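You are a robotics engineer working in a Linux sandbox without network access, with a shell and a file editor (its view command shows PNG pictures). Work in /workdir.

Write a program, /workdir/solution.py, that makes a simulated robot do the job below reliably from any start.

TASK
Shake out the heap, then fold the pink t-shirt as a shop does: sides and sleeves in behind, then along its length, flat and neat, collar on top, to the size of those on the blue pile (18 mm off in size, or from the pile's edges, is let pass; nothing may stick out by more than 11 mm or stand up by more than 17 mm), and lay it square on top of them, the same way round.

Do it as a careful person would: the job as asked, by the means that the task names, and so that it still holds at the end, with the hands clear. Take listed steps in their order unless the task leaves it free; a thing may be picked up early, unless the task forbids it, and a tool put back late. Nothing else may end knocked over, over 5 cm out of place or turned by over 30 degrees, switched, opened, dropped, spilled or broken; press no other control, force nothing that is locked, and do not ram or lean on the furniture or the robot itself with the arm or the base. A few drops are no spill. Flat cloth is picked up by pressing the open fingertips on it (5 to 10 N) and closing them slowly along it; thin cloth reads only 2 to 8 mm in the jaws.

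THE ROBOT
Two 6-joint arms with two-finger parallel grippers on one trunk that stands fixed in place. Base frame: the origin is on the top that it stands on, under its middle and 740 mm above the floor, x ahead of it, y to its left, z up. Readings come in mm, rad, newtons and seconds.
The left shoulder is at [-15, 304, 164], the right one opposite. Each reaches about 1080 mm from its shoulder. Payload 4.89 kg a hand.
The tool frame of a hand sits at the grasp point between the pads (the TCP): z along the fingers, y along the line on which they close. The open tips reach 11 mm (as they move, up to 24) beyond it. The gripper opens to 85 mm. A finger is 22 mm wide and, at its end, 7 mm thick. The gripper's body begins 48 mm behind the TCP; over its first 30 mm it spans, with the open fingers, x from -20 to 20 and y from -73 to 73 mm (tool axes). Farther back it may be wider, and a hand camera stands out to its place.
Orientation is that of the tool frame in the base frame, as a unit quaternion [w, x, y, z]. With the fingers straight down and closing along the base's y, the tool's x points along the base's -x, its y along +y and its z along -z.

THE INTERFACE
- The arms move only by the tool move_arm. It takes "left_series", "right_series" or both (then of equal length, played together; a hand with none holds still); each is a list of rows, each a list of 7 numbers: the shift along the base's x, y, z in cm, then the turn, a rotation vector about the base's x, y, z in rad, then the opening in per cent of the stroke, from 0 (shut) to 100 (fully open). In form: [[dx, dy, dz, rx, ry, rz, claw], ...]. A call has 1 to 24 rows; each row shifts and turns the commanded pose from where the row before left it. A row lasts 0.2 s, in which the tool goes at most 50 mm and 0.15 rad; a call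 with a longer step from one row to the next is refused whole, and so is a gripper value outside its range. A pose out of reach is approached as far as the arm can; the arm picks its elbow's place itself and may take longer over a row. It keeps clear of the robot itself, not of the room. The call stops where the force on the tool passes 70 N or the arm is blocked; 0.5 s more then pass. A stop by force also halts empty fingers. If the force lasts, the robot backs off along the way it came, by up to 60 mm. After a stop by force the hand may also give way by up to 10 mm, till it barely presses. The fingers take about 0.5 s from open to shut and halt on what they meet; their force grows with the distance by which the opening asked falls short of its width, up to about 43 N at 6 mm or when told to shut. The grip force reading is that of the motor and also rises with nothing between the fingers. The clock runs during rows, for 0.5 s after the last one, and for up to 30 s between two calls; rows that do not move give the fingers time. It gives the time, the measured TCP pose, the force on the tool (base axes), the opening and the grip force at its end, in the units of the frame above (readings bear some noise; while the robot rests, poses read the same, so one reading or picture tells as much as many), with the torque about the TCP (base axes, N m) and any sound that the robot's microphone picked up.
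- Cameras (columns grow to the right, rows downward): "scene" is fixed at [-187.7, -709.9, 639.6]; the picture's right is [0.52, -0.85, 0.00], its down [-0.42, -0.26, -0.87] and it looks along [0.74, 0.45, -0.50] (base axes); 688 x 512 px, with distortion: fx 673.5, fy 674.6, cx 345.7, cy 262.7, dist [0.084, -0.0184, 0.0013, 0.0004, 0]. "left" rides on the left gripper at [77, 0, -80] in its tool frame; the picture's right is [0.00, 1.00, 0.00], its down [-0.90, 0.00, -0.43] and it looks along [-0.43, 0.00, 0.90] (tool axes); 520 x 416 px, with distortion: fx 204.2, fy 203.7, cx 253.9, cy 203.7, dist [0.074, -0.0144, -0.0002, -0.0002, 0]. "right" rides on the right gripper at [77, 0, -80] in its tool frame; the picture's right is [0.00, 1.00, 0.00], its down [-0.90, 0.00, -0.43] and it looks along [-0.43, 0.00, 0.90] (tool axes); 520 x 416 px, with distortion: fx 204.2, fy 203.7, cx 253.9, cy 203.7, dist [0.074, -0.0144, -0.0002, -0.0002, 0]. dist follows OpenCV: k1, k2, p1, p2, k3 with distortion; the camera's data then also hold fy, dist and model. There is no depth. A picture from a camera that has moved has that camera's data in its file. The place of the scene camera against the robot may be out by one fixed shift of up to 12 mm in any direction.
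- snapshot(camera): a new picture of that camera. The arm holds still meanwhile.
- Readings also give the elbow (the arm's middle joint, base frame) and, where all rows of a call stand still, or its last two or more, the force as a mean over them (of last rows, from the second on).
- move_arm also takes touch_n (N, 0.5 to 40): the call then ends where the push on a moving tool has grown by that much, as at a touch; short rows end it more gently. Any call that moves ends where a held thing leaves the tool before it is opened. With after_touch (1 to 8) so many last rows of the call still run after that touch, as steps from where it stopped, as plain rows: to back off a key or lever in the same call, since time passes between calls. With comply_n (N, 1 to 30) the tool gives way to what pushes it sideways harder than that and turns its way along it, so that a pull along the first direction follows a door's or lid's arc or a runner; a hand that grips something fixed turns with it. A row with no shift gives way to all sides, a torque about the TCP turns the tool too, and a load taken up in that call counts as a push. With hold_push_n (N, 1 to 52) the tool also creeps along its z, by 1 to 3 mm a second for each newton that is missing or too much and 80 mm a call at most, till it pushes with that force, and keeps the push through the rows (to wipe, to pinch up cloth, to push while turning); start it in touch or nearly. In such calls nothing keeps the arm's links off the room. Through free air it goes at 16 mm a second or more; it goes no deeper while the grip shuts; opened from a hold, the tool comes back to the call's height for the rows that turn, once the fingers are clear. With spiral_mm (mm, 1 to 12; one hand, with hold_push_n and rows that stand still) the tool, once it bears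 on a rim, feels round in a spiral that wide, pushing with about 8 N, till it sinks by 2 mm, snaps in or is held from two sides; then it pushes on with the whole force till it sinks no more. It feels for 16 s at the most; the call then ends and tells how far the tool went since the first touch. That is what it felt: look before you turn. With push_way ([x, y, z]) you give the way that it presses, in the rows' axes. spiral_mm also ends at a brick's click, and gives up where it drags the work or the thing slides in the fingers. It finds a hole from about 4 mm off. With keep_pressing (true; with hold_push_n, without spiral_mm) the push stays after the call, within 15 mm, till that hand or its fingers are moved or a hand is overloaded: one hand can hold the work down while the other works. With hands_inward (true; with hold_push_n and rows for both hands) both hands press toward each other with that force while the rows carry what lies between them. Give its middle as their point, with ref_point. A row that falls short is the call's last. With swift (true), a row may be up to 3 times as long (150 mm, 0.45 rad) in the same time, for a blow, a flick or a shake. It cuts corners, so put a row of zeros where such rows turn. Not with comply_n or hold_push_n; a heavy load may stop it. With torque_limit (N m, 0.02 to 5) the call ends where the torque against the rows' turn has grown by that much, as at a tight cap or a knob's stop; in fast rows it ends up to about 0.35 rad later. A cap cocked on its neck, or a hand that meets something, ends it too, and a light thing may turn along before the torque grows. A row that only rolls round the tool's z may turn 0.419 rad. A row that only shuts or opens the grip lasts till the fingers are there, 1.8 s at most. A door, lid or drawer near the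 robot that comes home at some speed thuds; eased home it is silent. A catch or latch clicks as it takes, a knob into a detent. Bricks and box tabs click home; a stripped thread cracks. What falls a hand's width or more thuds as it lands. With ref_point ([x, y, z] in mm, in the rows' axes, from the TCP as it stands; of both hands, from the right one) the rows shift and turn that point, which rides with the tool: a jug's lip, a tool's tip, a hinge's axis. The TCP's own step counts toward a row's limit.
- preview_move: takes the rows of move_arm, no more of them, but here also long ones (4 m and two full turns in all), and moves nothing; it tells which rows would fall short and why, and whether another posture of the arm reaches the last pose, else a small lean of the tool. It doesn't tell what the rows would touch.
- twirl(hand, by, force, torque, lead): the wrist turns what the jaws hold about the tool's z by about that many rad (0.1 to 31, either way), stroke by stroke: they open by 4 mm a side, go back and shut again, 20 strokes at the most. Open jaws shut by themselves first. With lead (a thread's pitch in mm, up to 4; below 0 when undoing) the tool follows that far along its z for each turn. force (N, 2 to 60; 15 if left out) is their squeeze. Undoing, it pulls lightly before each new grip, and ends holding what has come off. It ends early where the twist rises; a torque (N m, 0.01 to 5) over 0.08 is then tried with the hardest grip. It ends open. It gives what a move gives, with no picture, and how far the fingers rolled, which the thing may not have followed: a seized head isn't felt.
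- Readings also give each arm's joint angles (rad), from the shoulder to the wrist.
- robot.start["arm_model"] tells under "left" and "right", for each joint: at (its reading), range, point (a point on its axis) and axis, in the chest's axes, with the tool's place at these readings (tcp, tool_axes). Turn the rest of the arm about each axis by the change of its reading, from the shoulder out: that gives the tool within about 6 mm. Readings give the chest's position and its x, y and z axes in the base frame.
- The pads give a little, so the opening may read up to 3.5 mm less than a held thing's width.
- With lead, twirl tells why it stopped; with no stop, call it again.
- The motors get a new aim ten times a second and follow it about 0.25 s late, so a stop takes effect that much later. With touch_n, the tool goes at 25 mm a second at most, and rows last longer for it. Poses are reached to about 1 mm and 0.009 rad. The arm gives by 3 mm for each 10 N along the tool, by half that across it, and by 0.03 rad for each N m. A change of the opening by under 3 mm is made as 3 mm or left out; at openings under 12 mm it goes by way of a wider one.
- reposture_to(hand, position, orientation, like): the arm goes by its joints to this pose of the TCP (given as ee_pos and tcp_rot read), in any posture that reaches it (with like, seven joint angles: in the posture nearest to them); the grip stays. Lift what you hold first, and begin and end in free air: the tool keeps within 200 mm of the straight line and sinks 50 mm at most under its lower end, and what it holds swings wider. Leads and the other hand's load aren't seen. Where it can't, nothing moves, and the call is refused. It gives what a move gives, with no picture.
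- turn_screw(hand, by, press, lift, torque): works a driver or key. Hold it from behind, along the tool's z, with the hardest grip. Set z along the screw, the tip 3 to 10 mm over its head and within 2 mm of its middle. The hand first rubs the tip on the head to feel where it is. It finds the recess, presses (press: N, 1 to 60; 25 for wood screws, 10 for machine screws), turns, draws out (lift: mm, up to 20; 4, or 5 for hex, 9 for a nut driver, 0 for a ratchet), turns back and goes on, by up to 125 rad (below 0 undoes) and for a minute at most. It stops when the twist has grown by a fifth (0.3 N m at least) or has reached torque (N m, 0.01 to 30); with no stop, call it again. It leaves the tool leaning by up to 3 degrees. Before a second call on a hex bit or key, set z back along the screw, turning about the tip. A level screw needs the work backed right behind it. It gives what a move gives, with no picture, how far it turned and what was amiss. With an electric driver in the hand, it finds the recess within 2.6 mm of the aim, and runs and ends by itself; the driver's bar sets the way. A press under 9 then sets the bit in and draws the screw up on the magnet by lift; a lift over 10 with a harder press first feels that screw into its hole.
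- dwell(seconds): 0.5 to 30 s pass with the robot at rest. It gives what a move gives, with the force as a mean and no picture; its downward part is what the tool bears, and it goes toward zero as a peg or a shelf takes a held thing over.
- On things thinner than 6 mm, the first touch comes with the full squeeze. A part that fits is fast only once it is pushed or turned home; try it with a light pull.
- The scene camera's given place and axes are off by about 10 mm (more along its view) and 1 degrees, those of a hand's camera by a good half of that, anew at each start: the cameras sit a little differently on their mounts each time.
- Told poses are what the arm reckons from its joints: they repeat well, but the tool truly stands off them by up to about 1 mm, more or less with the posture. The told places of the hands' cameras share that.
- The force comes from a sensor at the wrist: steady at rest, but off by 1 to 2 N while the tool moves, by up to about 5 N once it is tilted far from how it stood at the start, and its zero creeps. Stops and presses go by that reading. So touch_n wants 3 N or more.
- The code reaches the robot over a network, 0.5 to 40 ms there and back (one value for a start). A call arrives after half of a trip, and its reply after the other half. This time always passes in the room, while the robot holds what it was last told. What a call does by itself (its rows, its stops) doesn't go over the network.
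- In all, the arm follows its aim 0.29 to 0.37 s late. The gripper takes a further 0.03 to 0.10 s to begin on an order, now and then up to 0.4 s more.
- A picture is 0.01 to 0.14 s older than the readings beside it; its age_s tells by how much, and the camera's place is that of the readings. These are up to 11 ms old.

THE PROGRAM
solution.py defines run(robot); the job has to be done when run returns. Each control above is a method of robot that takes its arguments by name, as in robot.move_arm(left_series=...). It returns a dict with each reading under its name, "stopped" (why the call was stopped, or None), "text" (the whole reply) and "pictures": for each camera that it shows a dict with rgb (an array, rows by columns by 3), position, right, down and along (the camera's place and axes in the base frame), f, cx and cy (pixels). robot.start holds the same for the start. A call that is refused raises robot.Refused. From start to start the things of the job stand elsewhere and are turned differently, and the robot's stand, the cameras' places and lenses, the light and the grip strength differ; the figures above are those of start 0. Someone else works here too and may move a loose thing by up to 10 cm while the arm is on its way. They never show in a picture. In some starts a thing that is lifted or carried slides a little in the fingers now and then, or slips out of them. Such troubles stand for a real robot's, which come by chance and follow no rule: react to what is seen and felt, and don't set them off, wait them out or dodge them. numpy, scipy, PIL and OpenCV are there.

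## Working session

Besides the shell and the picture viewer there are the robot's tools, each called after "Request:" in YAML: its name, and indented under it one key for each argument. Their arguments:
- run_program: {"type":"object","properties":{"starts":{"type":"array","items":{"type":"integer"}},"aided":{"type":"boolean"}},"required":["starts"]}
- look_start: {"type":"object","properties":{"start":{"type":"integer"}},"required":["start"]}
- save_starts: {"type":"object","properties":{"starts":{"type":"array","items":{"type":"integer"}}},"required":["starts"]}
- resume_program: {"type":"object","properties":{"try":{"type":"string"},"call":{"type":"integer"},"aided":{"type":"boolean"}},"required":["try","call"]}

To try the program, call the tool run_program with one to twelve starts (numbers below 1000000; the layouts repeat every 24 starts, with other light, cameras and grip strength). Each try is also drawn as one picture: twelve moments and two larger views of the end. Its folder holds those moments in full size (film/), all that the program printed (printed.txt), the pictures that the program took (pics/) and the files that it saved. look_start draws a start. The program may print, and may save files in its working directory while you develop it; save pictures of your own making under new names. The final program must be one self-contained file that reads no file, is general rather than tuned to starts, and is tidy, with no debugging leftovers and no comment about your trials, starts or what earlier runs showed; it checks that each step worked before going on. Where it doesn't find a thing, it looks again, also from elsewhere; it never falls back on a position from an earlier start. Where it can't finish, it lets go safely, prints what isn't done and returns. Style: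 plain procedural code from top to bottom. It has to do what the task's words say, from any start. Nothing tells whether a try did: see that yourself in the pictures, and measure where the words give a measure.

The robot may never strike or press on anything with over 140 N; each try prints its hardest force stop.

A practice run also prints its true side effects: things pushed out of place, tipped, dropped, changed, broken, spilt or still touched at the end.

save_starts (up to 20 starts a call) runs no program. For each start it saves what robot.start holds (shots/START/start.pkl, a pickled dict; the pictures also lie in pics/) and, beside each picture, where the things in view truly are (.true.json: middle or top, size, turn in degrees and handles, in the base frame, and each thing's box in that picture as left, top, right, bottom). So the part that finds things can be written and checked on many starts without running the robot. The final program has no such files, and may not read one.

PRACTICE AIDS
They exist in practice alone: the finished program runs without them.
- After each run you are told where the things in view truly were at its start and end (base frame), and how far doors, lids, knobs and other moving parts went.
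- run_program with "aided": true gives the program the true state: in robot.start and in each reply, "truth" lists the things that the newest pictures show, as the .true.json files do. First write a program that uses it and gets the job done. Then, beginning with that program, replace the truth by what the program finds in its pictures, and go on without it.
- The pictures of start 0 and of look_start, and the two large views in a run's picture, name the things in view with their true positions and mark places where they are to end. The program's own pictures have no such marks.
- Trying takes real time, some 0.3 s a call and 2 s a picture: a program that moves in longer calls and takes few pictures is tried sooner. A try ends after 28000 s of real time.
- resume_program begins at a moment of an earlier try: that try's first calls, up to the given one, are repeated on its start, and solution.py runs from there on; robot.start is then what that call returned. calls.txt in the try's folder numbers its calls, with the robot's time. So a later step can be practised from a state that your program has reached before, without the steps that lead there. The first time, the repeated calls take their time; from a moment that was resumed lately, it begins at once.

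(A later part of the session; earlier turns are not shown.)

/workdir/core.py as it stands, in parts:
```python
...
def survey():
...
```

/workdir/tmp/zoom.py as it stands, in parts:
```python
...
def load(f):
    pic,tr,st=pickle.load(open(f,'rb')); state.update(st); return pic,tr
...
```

View /workdir/tmp/m.png

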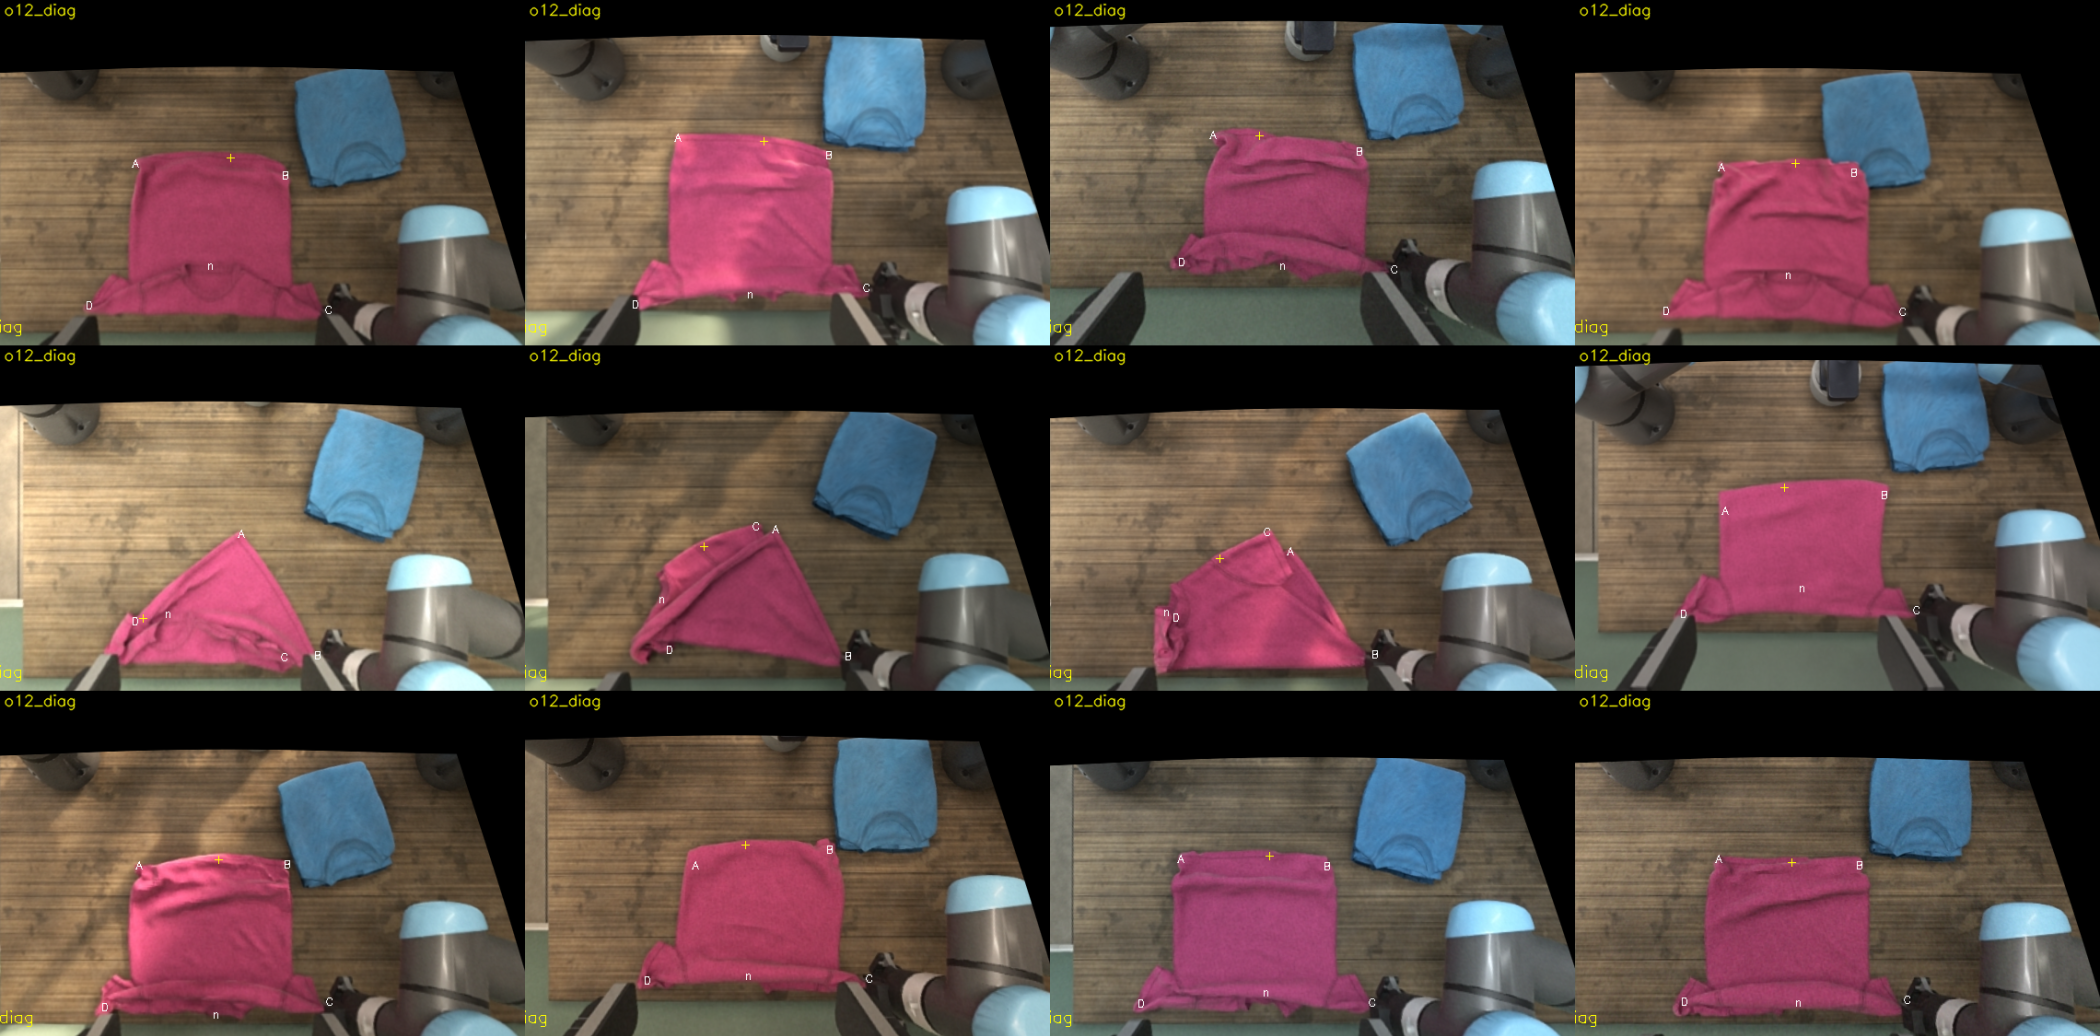

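View /workdir/tmp/m2.png

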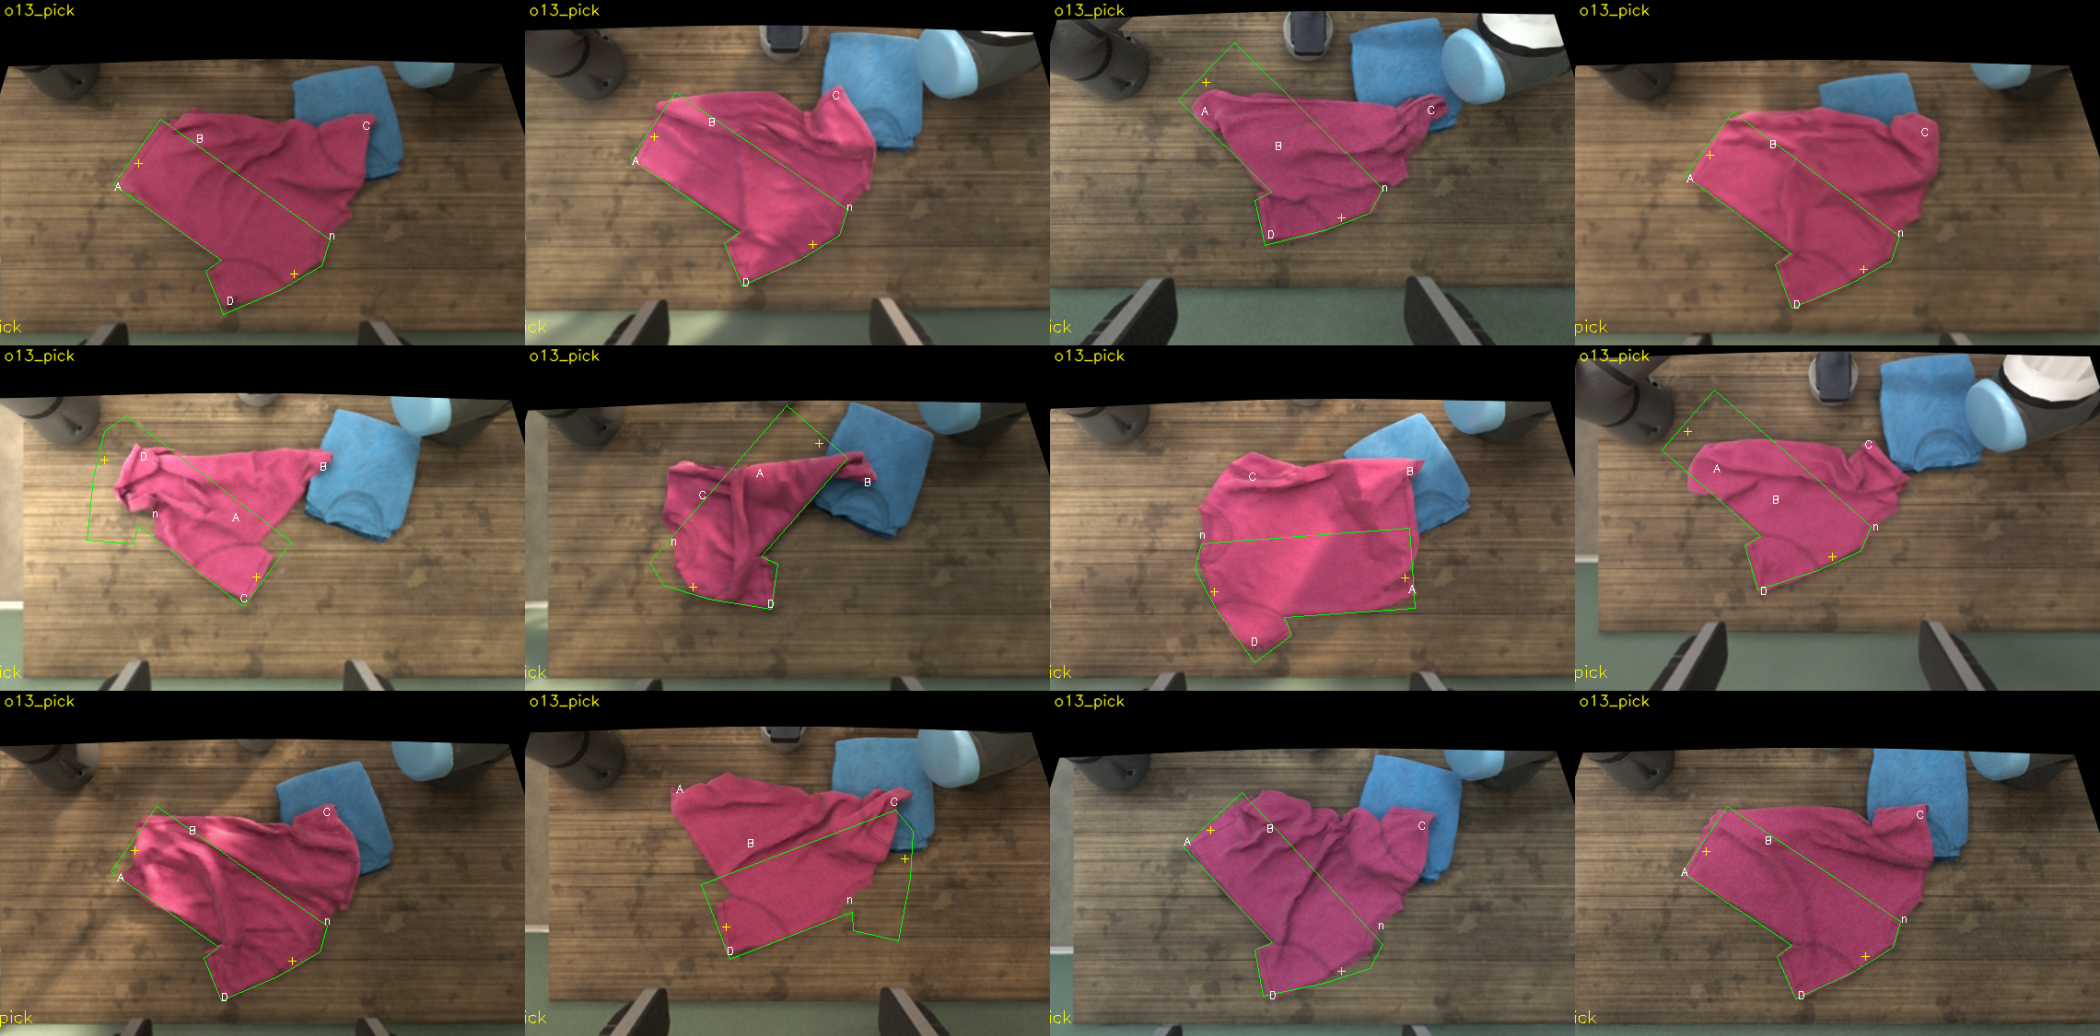

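View /workdir/tmp/m3.png

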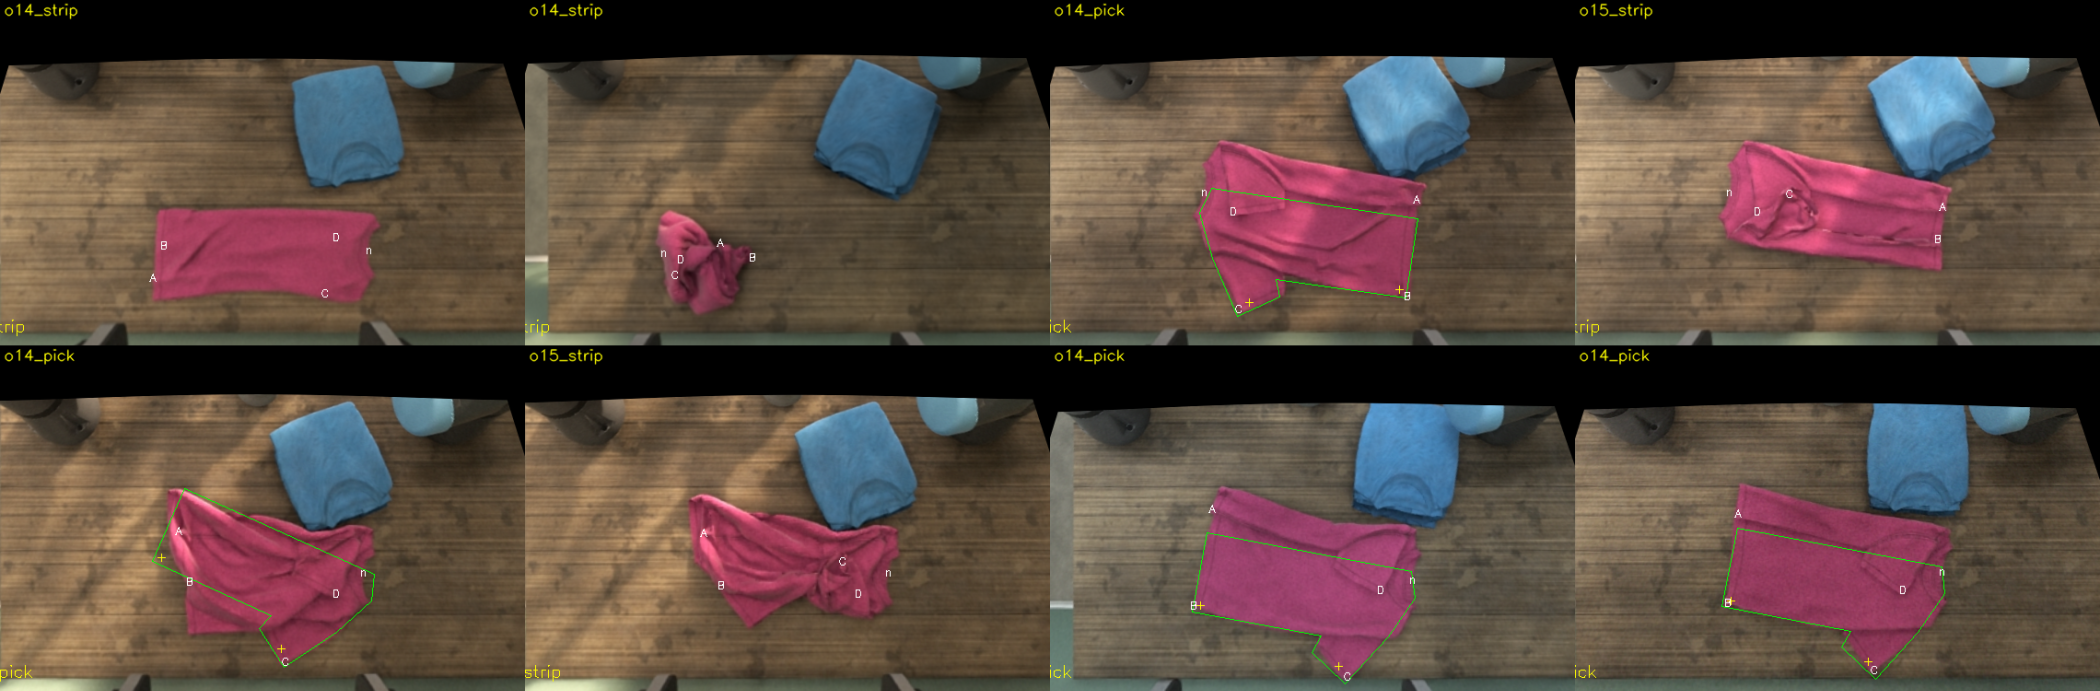

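```bash
cd /workdir; python3 - <<'E'
import pickle,cv2,numpy as np,glob
ims=[]
for s in (0,16,14):
    P=pickle.load(open(glob.glob(f'runs/01[01]_start{s}/survey.pkl')[0],'rb'))[0]
    ims.append(P[3]['rgb'][:,:,::-1])
ims.append(cv2.imread('runs/013_start0/pics/000_left.png'))
top=np.hstack(ims)
f=[cv2.imread(x) for x in sorted(glob.glob('runs/013_start0/film/*'))[-3:]]
b=np.hstack(f); b=cv2.resize(b,(top.shape[1],int(b.shape[0]*top.shape[1]/b.shape[1])))
f=[cv2.imread(x) for x in sorted(glob.glob('runs/013_start6/film/*'))[-3:]]
c=np.hstack(f); c=cv2.resize(c,(top.shape[1],int(c.shape[0]*top.shape[1]/c.shape[1])))
cv2.imwrite('tmp/m.png',np.vstack([top,b,c]))
E
tail -12 runs/013_start0/log.txt | cut -c1-260
```

```text
[1391s t=84.0] L[566 223 450] F[ 1.5 -2.4 -0.7] w4.9 g7.0 R[ 567 -223  451] F[-0.3  2.6  0. ] w3.5 g9.8 
[1430s t=86.8] L[212 224  80] F[ 1.3 -2.9  0. ] w4.9 g7.1 R[ 211 -224   80] F[ 0.2  1.8 -0.4] w3.5 g10.5 
[1446s t=88.9] L[302 224 150] F[0.8 0.3 0.1] w50.5 g0.0 R[ 302 -224  150] F[ 0.1 -1.3 -0.7] w49.9 g0.0 
[1448s t=91.2] L[400 401 350] F[ 0.3 -0.3 -0.1] w85.3 g0.1 R[412 -21 470] F[-0.3 -0.7 -0.8] w84.7 g0.0 
TRUTH 13 {'centre': [330.0, -8.0, 13.0], 'top_z': 69.0, 'own_corners': [[324.0, -304.0, 2.0], [220.0, -128.0, 2.0], [192.0, 234.0, 56.0], [573.0, -61.0, 1.0]], 'lies_open': 0.78, 'neck': [431.0, 160.0, 2.0]}
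[1452s t=94.1] L[515  80  46] F[0.4 0.5 0. ] w40.0 g0.0 R[ 275 -261   46] F[-0.1 -0.2 -0.4] w39.7 g0.1 
[1458s t=95.2] L[515  80  25] F[-1.5  1.   7.1] w40.3 g1.2 R[ 276 -261   25] F[-0.5 -0.6  2.9] w39.7 g0.4 
[1540s t=105.4] L[442 209 450] F[ 0.1  0.1 -0.8] w3.2 g30.9 R[ 442 -208  450] F[-0.3 -0.2 -0.7] w3.2 g42.7 
[1582s t=110.3] L[562 209  32] F[-1.1  0.5  0.6] w3.2 g30.5 R[ 562 -208   32] F[-1.   0.   1.5] w3.5 g42.5 
[1594s t=112.2] L[557 209 102] F[ 0.  -0.1  0. ] w30.4 g0.1 R[ 557 -209  102] F[-0.1  0.3 -0.5] w30.4 g0.1 
[1597s t=114.2] L[400 401 351] F[ 0.2 -0.1  0.3] w85.3 g0.0 R[411 -21 471] F[-0.1 -0.7 -0.2] w85.3 g0.1 
TRUTH 14 {'centre': [470.0, 31.0, 8.0], 'top_z': 29.0, 'own_corners': [[523.0, -227.0, 2.0], [453.0, -205.0, 2.0], [557.0, 144.0, 1.0], [435.0, 169.0, 6.0]], 'lies_open': 0.48, 'neck': [462.0, 241.0, 2.0]}
```

View /workdir/tmp/m.png

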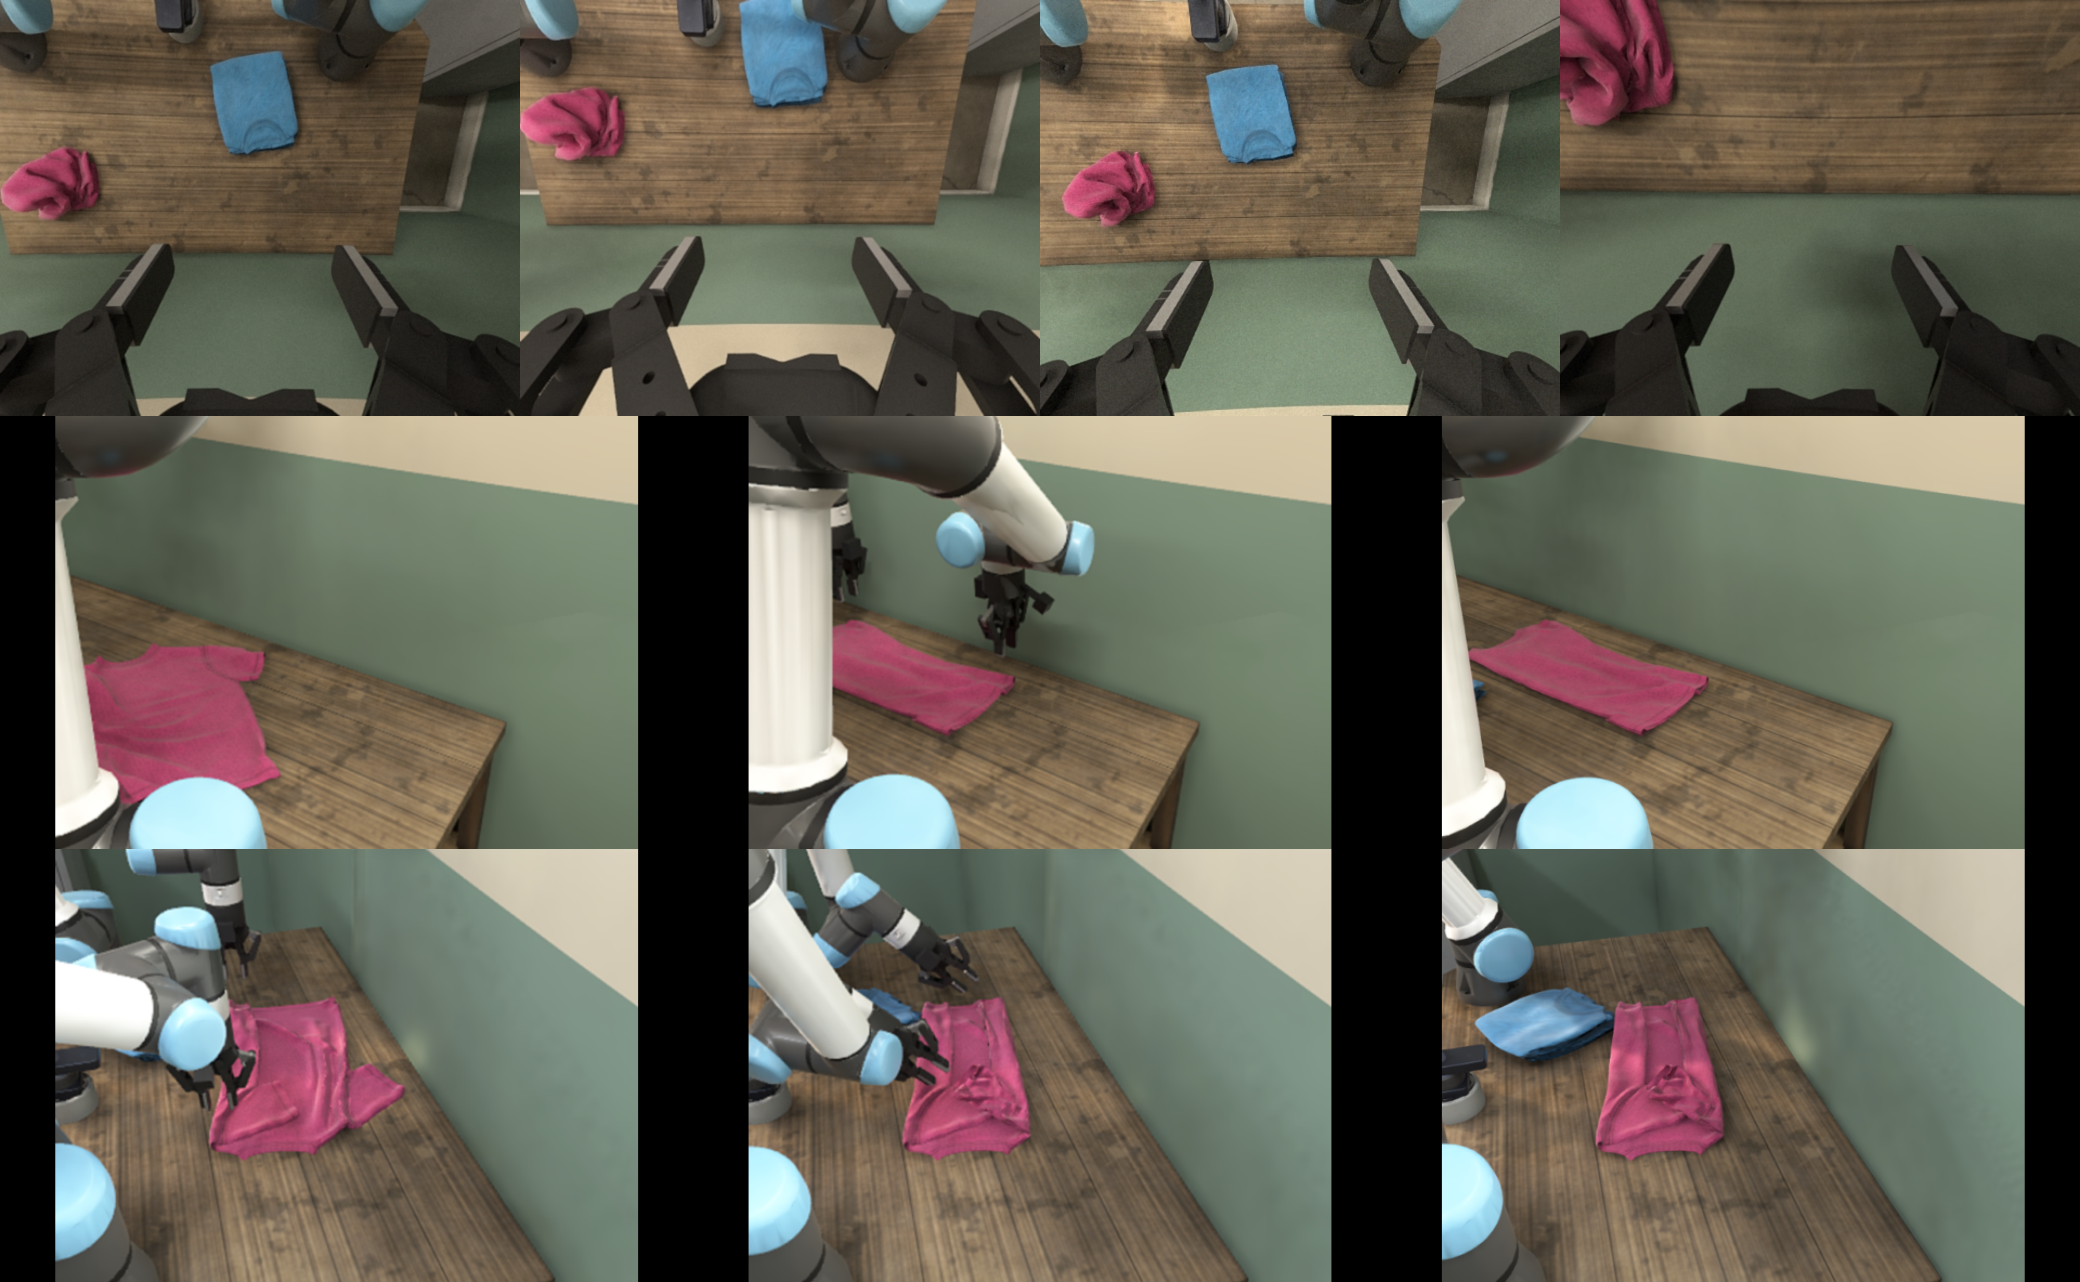

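```bash
cd /workdir; ls; wc -l *.py; cat core.py
```

```text
__pycache__
core.py
dbg.py
dev.py
pics
runs
shots
solution.py
start0
steps.py
tmp
  315 core.py
   38 dbg.py
  126 dev.py
   11 solution.py
  113 steps.py
  603 total
import re

import cv2
import numpy as np
from scipy.optimize import least_squares
from scipy.spatial.transform import Rotation as Rot

HANDS = ("left", "right")
SIDE = {"left": 1, "right": -1}
OTHER = {"left": "right", "right": "left"}
BASE = {"left": np.array([60., 420.]), "right": np.array([60., -420.])}
QUARTER = np.pi / 2
CELL = 2.
ORIGIN = np.array([-140., -660.])
GRID = np.stack(np.meshgrid(np.arange(ORIGIN[0], 760, CELL), np.arange(ORIGIN[1], 680, CELL), indexing="ij"), -1)

state = {}


def note(*args):
    pass


def unit(v):
    return np.asarray(v, float) / max(np.linalg.norm(v), 1e-9)


def down(yaw=0., pitch=0.):
    return Rot.from_euler("ZY", [yaw, pitch]) * Rot.from_rotvec([0, np.pi, 0])


def lean(rot, toward):
    """Tips the tool so that its fingers point toward [x, y], by that vector's length in rad."""
    return Rot.from_rotvec([toward[1], -toward[0], 0]) * rot


def inward(hand, pitch=0.):
    return down(-SIDE[hand] * QUARTER, pitch)


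def measured(hand):
    w, x, y, z = state["reply"][hand + "_tcp_rot"]
    return np.array(state["reply"][hand + "_ee_pos"], float), Rot.from_quat([x, y, z, w])


def place(hand):
    return state["aim"][hand][0].copy()


def to(point=None, rot=None, gap=None, rows=1):
    return point, rot, gap, rows


def plan(ways, step):
    ways = {hand: way if isinstance(way, list) else [way] for hand, way in ways.items()}
    poses = {hand: [(*state["aim"][hand], state["gap"][hand])] for hand in ways}
    for k in range(max(map(len, ways.values()))):
        legs, count = {}, 1
        for hand, way in ways.items():
            p0, r0, g0 = poses[hand][-1]
            p, r, g, rows = way[k] if k < len(way) else to()
            shift = np.zeros(3) if p is None else np.array(p, float) - p0
            turn = np.zeros(3) if r is None else (r * r0.inv()).as_rotvec()
            legs[hand] = p0, r0, shift, turn, g0 if g is None else g
            count = max(count, rows, np.linalg.norm(shift) / step, np.linalg.norm(turn) / (0.0029 * max(step, 48)))
        count = int(np.ceil(count))
        for hand, (p0, r0, shift, turn, gap) in legs.items():
            poses[hand] += [(p0 + shift * i / count, Rot.from_rotvec(turn * i / count) * r0, gap)
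                            for i in range(1, count + 1)]
    return {hand: path[1:] for hand, path in poses.items()}


def rows_for(hand, path):
    rows, (p0, r0) = [], state["aim"][hand]
    for p, r, gap in path:
        if np.linalg.norm(p - p0) < 0.05:
            p = p + [0, 0, 0.1]
        rows.append([*((p - p0) / 10).tolist(), *(r * r0.inv()).as_rotvec().tolist(), float(np.clip(gap / 0.85, 0, 100))])
        p0, r0 = p, r
    return rows, (p0, r0)


def move(step=45., touch=None, **ways):
    paths = plan(ways, step)
    options = {"touch_n": touch} if touch else {}
    while any(paths.values()):
        series, ends = {}, {}
        for hand, path in paths.items():
            series[hand + "_series"], ends[hand] = rows_for(hand, path[:24])
        rows = np.array(list(series.values()))
        swift = np.linalg.norm(rows[..., :3], axis=2).max() > 4.95 or np.linalg.norm(rows[..., 3:6], axis=2).max() > 0.148
        reply = state["reply"] = state["robot"].move_arm(**series, **options, swift=bool(swift))
        note(reply)
        row = re.search(r"stopped in row (\d+)", reply["text"])
        done = min(int(row.group(1)) if row else 24, rows.shape[1])
        state["gap"].update({hand: path[done - 1][2] for hand, path in paths.items()})
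        if reply["stopped"] or "out of reach" in reply["text"]:
            state["aim"] = {hand: measured(hand) for hand in HANDS}
            if "left the tool" not in reply["text"]:
                return False
            rest = {hand: [to(*pose) for pose in path[done - 1:]] for hand, path in paths.items()}
            paths = plan(rest, step * 1.05)
        else:
            state["aim"].update(ends)
            paths = {hand: path[24:] for hand, path in paths.items()}
    return True


def tip(gap):
    return np.sqrt(57.15 ** 2 - (gap / 2 - 6) ** 2) - 33.65


def pinch(spots, gap=50., base=0., push=7.):
    hover = {}
    for hand, (xy, rot) in spots.items():
        hover[hand] = [to([*xy, base + 80], rot, gap), to([*xy, base + tip(gap) + 24])]
    if not move(90, **hover):
        return None
    zero = {hand: state["reply"][hand + "_contact_force"][2] for hand in spots}
    slant = {hand: rot.apply([0, 0, 1]) for hand, (xy, rot) in spots.items()}
    def tcp(hand, z, g):
        s = slant[hand]
        return np.array([*spots[hand][0], z + 11 * np.hypot(*s[:2])]) - s * tip(g)
    if not move(**{hand: to(tcp(hand, base + 1, gap), rows=2) for hand in spots}):
        return None
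    ways = {}
    for hand in spots:
        z = base + 1 + np.clip((state["reply"][hand + "_contact_force"][2] - zero[hand] - push) / 3.3, -3.5, 12)
        gaps = gap * np.array([1, 0.75, 0.5, 0.25, 0, 0, 0, 0, 0])
        ways[hand] = [to(tcp(hand, z, gaps[i + 1]), gap=gaps[i]) for i in range(8)]
    return ways


def look(hand):
    pic = state["robot"].snapshot(camera=hand)["pictures"][hand]
    pic["hand"] = hand
    return pic


def camera(pic, mount=None):
    mount = state["mount"][pic["hand"]] if mount is None else mount
    axes = np.array([pic["right"], pic["down"], pic["along"]])
    return pic["position"] + mount[:3] @ axes, Rot.from_rotvec(mount[3:]).as_matrix() @ axes


def from_above(pic, image, z=0., grid=GRID):
    origin, axes = camera(pic)
    q = (np.dstack([grid, np.full(grid.shape[:2], z)]) - origin) @ axes.T
    x, y = (q[..., i] / np.maximum(q[..., 2], 1e-3) for i in (0, 1))
    k1, k2, p1, p2, k3 = pic["dist"]
    r2 = np.minimum(x * x + y * y, 3.5)
    bend = 1 + k1 * r2 + k2 * r2 ** 2 + k3 * r2 ** 3
    u = pic["f"] * (x * bend + 2 * p1 * x * y + p2 * (r2 + 2 * x * x)) + pic["cx"]
    v = pic["fy"] * (y * bend + p1 * (r2 + 2 * y * y) + 2 * p2 * x * y) + pic["cy"]
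    return cv2.remap(image, np.float32(u), np.float32(v), cv2.INTER_LINEAR)


def colours(pic):
    r, g, b = cv2.split(cv2.GaussianBlur(np.float32(pic["rgb"]), (0, 0), 0.7))
    total = r + g + b + 30
    return {"pink": (r + b - 2 * g) / total, "blue": (b - r) / total, "warm": (r - g) / total}


def table_detail(pic):
    hue = colours(pic)
    bare = np.float32((hue["pink"] < 0.1) & (hue["blue"] < 0.05))
    bare[int(pic["cy"]) + 25:] = 0
    grey = np.log(from_above(pic, np.float32(pic["rgb"]).sum(2)) + 30)
    usable = cv2.erode(np.uint8(from_above(pic, bare) > 0.99), np.ones((49, 49), np.uint8)) > 0
    return cv2.GaussianBlur(grey, (0, 0), 1.2) - cv2.GaussianBlur(grey, (0, 0), 5), usable


def same_spots(first, second, half=20, search=16):
    (a, usable_a), (b, usable_b), far, found = first, second, half + search, []
    for r in range(90, a.shape[0] - far, 24):
        for c in range(far, a.shape[1] - far, 24):
            if not (usable_a[r, c] and usable_b[r, c]):
                continue
            score = cv2.matchTemplate(b[r - far:r + far + 1, c - far:c + far + 1],
                                      a[r - half:r + half + 1, c - half:c + half + 1], cv2.TM_CCOEFF_NORMED)
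            u, v = np.unravel_index(score.argmax(), score.shape)
            if score[u, v] < 0.7 or min(u, v) < 1 or max(u, v) >= 2 * search:
                continue
            s = score[u - 1:u + 2, v - 1:v + 2].astype(float)
            mixed = (s[2, 2] + s[0, 0] - s[0, 2] - s[2, 0]) / 4
            curve = np.array([[s[2, 1] + s[0, 1] - 2 * s[1, 1], mixed], [mixed, s[1, 2] + s[1, 0] - 2 * s[1, 1]]])
            if np.linalg.eigvalsh(curve).max() < -0.01:
                shift = np.array([u, v]) - search - np.linalg.solve(curve, [s[2, 1] - s[0, 1], s[1, 2] - s[1, 0]]) / 2
                found.append([[*GRID[r, c], 0], [*(GRID[r, c] + shift * CELL), 0]])
    return np.reshape(found, (-1, 2, 3))


def calibrate(pics):
    details, pairs = [table_detail(pic) for pic in pics], []
    for i in range(len(pics)):
        for j in range(i):
            spots = same_spots(details[i], details[j])
            pairs.append([(pic, (spots[:, k] - camera(pic)[0]) @ camera(pic)[1].T)
                          for k, pic in enumerate((pics[i], pics[j]))])

    def mounts(x):
        return dict(zip(HANDS, x.reshape(2, 6) * [5, 5, 5, 0.01, 0.01, 0.01]))

    def errors(x):
        out = [0.7 * x]
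        for pair in pairs:
            hits = []
            for pic, rays in pair:
                origin, axes = camera(pic, mounts(x)[pic["hand"]])
                rays = rays @ axes
                hits.append(origin[:2] - rays[:, :2] * origin[2] / rays[:, 2:])
            out.append((hits[0] - hits[1]).ravel())
        return np.concatenate(out)

    rough = least_squares(errors, np.zeros(12), loss="soft_l1").x
    fit = least_squares(errors, rough, loss="cauchy")
    state["mount"] = mounts(fit.x)
    return len(fit.fun), np.median(np.abs(fit.fun))


def find_wall(pics):
    steps = 0
    for pic in pics:
        hue = colours(pic)
        warm = cv2.GaussianBlur(from_above(pic, hue["warm"]), (0, 0), 1.5)
        seen = cv2.erode(np.uint8(from_above(pic, np.float32(hue["pink"] < 0.1)) > 0.99), np.ones((15, 15), np.uint8))
        steps = steps + np.clip(np.roll(warm, 3, 0) - np.roll(warm, -3, 0), -0.05, 0.05) * seen
    score = np.convolve(steps[:, np.abs(GRID[0, :, 1]) < 450].mean(1), np.ones(5), "same")
    xs = GRID[:, 0, 0]
    return xs[np.argmax(score * (xs > 420))]


def shirt_mask(pics, z=4.):
    mask = np.any([from_above(pic, colours(pic)["pink"], z) > 0.15 for pic in pics], 0)
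    mask = cv2.morphologyEx(np.uint8(mask), cv2.MORPH_OPEN, np.ones((3, 3), np.uint8))
    count, labels, stats, _ = cv2.connectedComponentsWithStats(mask)
    if count < 2:
        return mask > 0
    return labels == 1 + np.argmax(stats[1:, cv2.CC_STAT_AREA])


def outline(mask):
    contours, _ = cv2.findContours(np.uint8(mask), cv2.RETR_EXTERNAL, cv2.CHAIN_APPROX_NONE)
    return max(contours, key=len)[:, 0, ::-1] * CELL + ORIGIN


HALF_SHIRT = np.array([[0, 0], [0, 174], [285, 174], [272, 212], [356, 266], [428, 149], [470, 56], [452, 0]], float)


def sample(image, points):
    cells = np.float32((points - ORIGIN) / CELL).reshape(-1, points.shape[-2], 2)
    return cv2.remap(image, cells[..., 1], cells[..., 0], cv2.INTER_LINEAR).reshape(points.shape[:-1])


def depth_inside(mask):
    inside, outside = (cv2.distanceTransform(np.uint8(m), cv2.DIST_L2, 5) for m in (mask, ~mask))
    return CELL * np.where(mask, inside - 0.5, 0.5 - outside).astype(np.float32)


def rim(corners, spacing=12.):
    points, normals = [], []
    for a, b in zip(corners[:-1], corners[1:]):
        count = max(1, round(np.linalg.norm(b - a) / spacing))
        points += [a + (b - a) * (i + 0.5) / count for i in range(count)]
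        normals += [unit([a[1] - b[1], b[0] - a[0]])] * count
    return np.array(points), np.array(normals)


def axes_at(angle, side):
    c, s = np.cos(angle), np.sin(angle)
    return np.array([[c, s], [-s * side, c * side]])


def fit_far_half(mask):
    depth = depth_inside(mask)
    soft = np.clip(depth / 10, -1, 1)
    points, normals = rim(np.vstack([[0, 50], HALF_SHIRT[1:-1]]))
    middle = GRID[mask].mean(0)
    shifts = np.stack(np.meshgrid(np.arange(-120, 121, 8.), np.arange(-80, 81, 8.)), -1).reshape(-1, 1, 2)
    best = (-np.inf,)
    for side in (1, -1):
        for angle in -side * QUARTER + np.arange(-0.6, 0.61, 0.05):
            axes = axes_at(angle, side)
            origins = middle - 240 * axes[0] + shifts
            score = (sample(soft, origins + (points - 8 * normals) @ axes)
                     - sample(soft, origins + (points + 8 * normals) @ axes)).mean(1)
            if score.max() > best[0]:
                best = score.max(), side, [*origins[score.argmax(), 0], angle * 300]
    side = best[1]
    fit = least_squares(lambda x: sample(depth, x[:2] + points @ axes_at(x[2] / 300, side)), best[2],
                        loss="cauchy", f_scale=4, diff_step=None, jac=lambda x: np.array(
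                            [(sample(depth, (x + d)[:2] + points @ axes_at((x + d)[2] / 300, side))
                              - sample(depth, (x - d)[:2] + points @ axes_at((x - d)[2] / 300, side))) / 2
                             for d in np.eye(3)], float).T)
    return fit.x[:2], axes_at(fit.x[2] / 300, side), np.mean(np.abs(fit.fun) < 8)


def begin(robot):
    state.update(robot=robot, reply=robot.dwell(seconds=0.5), mount={hand: np.zeros(6) for hand in HANDS})
    state["aim"] = {hand: measured(hand) for hand in HANDS}
    state["gap"] = {hand: 85. if state["reply"][hand + "_width"] > 18 else 0. for hand in HANDS}


def survey():
    pics = []
    for left, right in (
            (to([400, 330, 420], inward("left", 0.2), 85), to([400, -180, 540], down(0, 0.25), 85)),
            (to([400, 180, 540], down(0, 0.25)), to([400, -330, 420], inward("right", 0.2))),
            (to([290, 170, 260], down(0, 0.4)), to([400, -220, 260], down(-0.6, 0.1))),
            (to([400, 150, 240], down(0.6, 0.1)), to([380, -330, 330], down(0, 0.44)))):
        move(110, left=[left, to()], right=[right, to()])
        pics += [look(hand) for hand in HANDS]
    print("calibration", calibrate(pics))
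    state["wall"] = find_wall(pics)
    return pics
```

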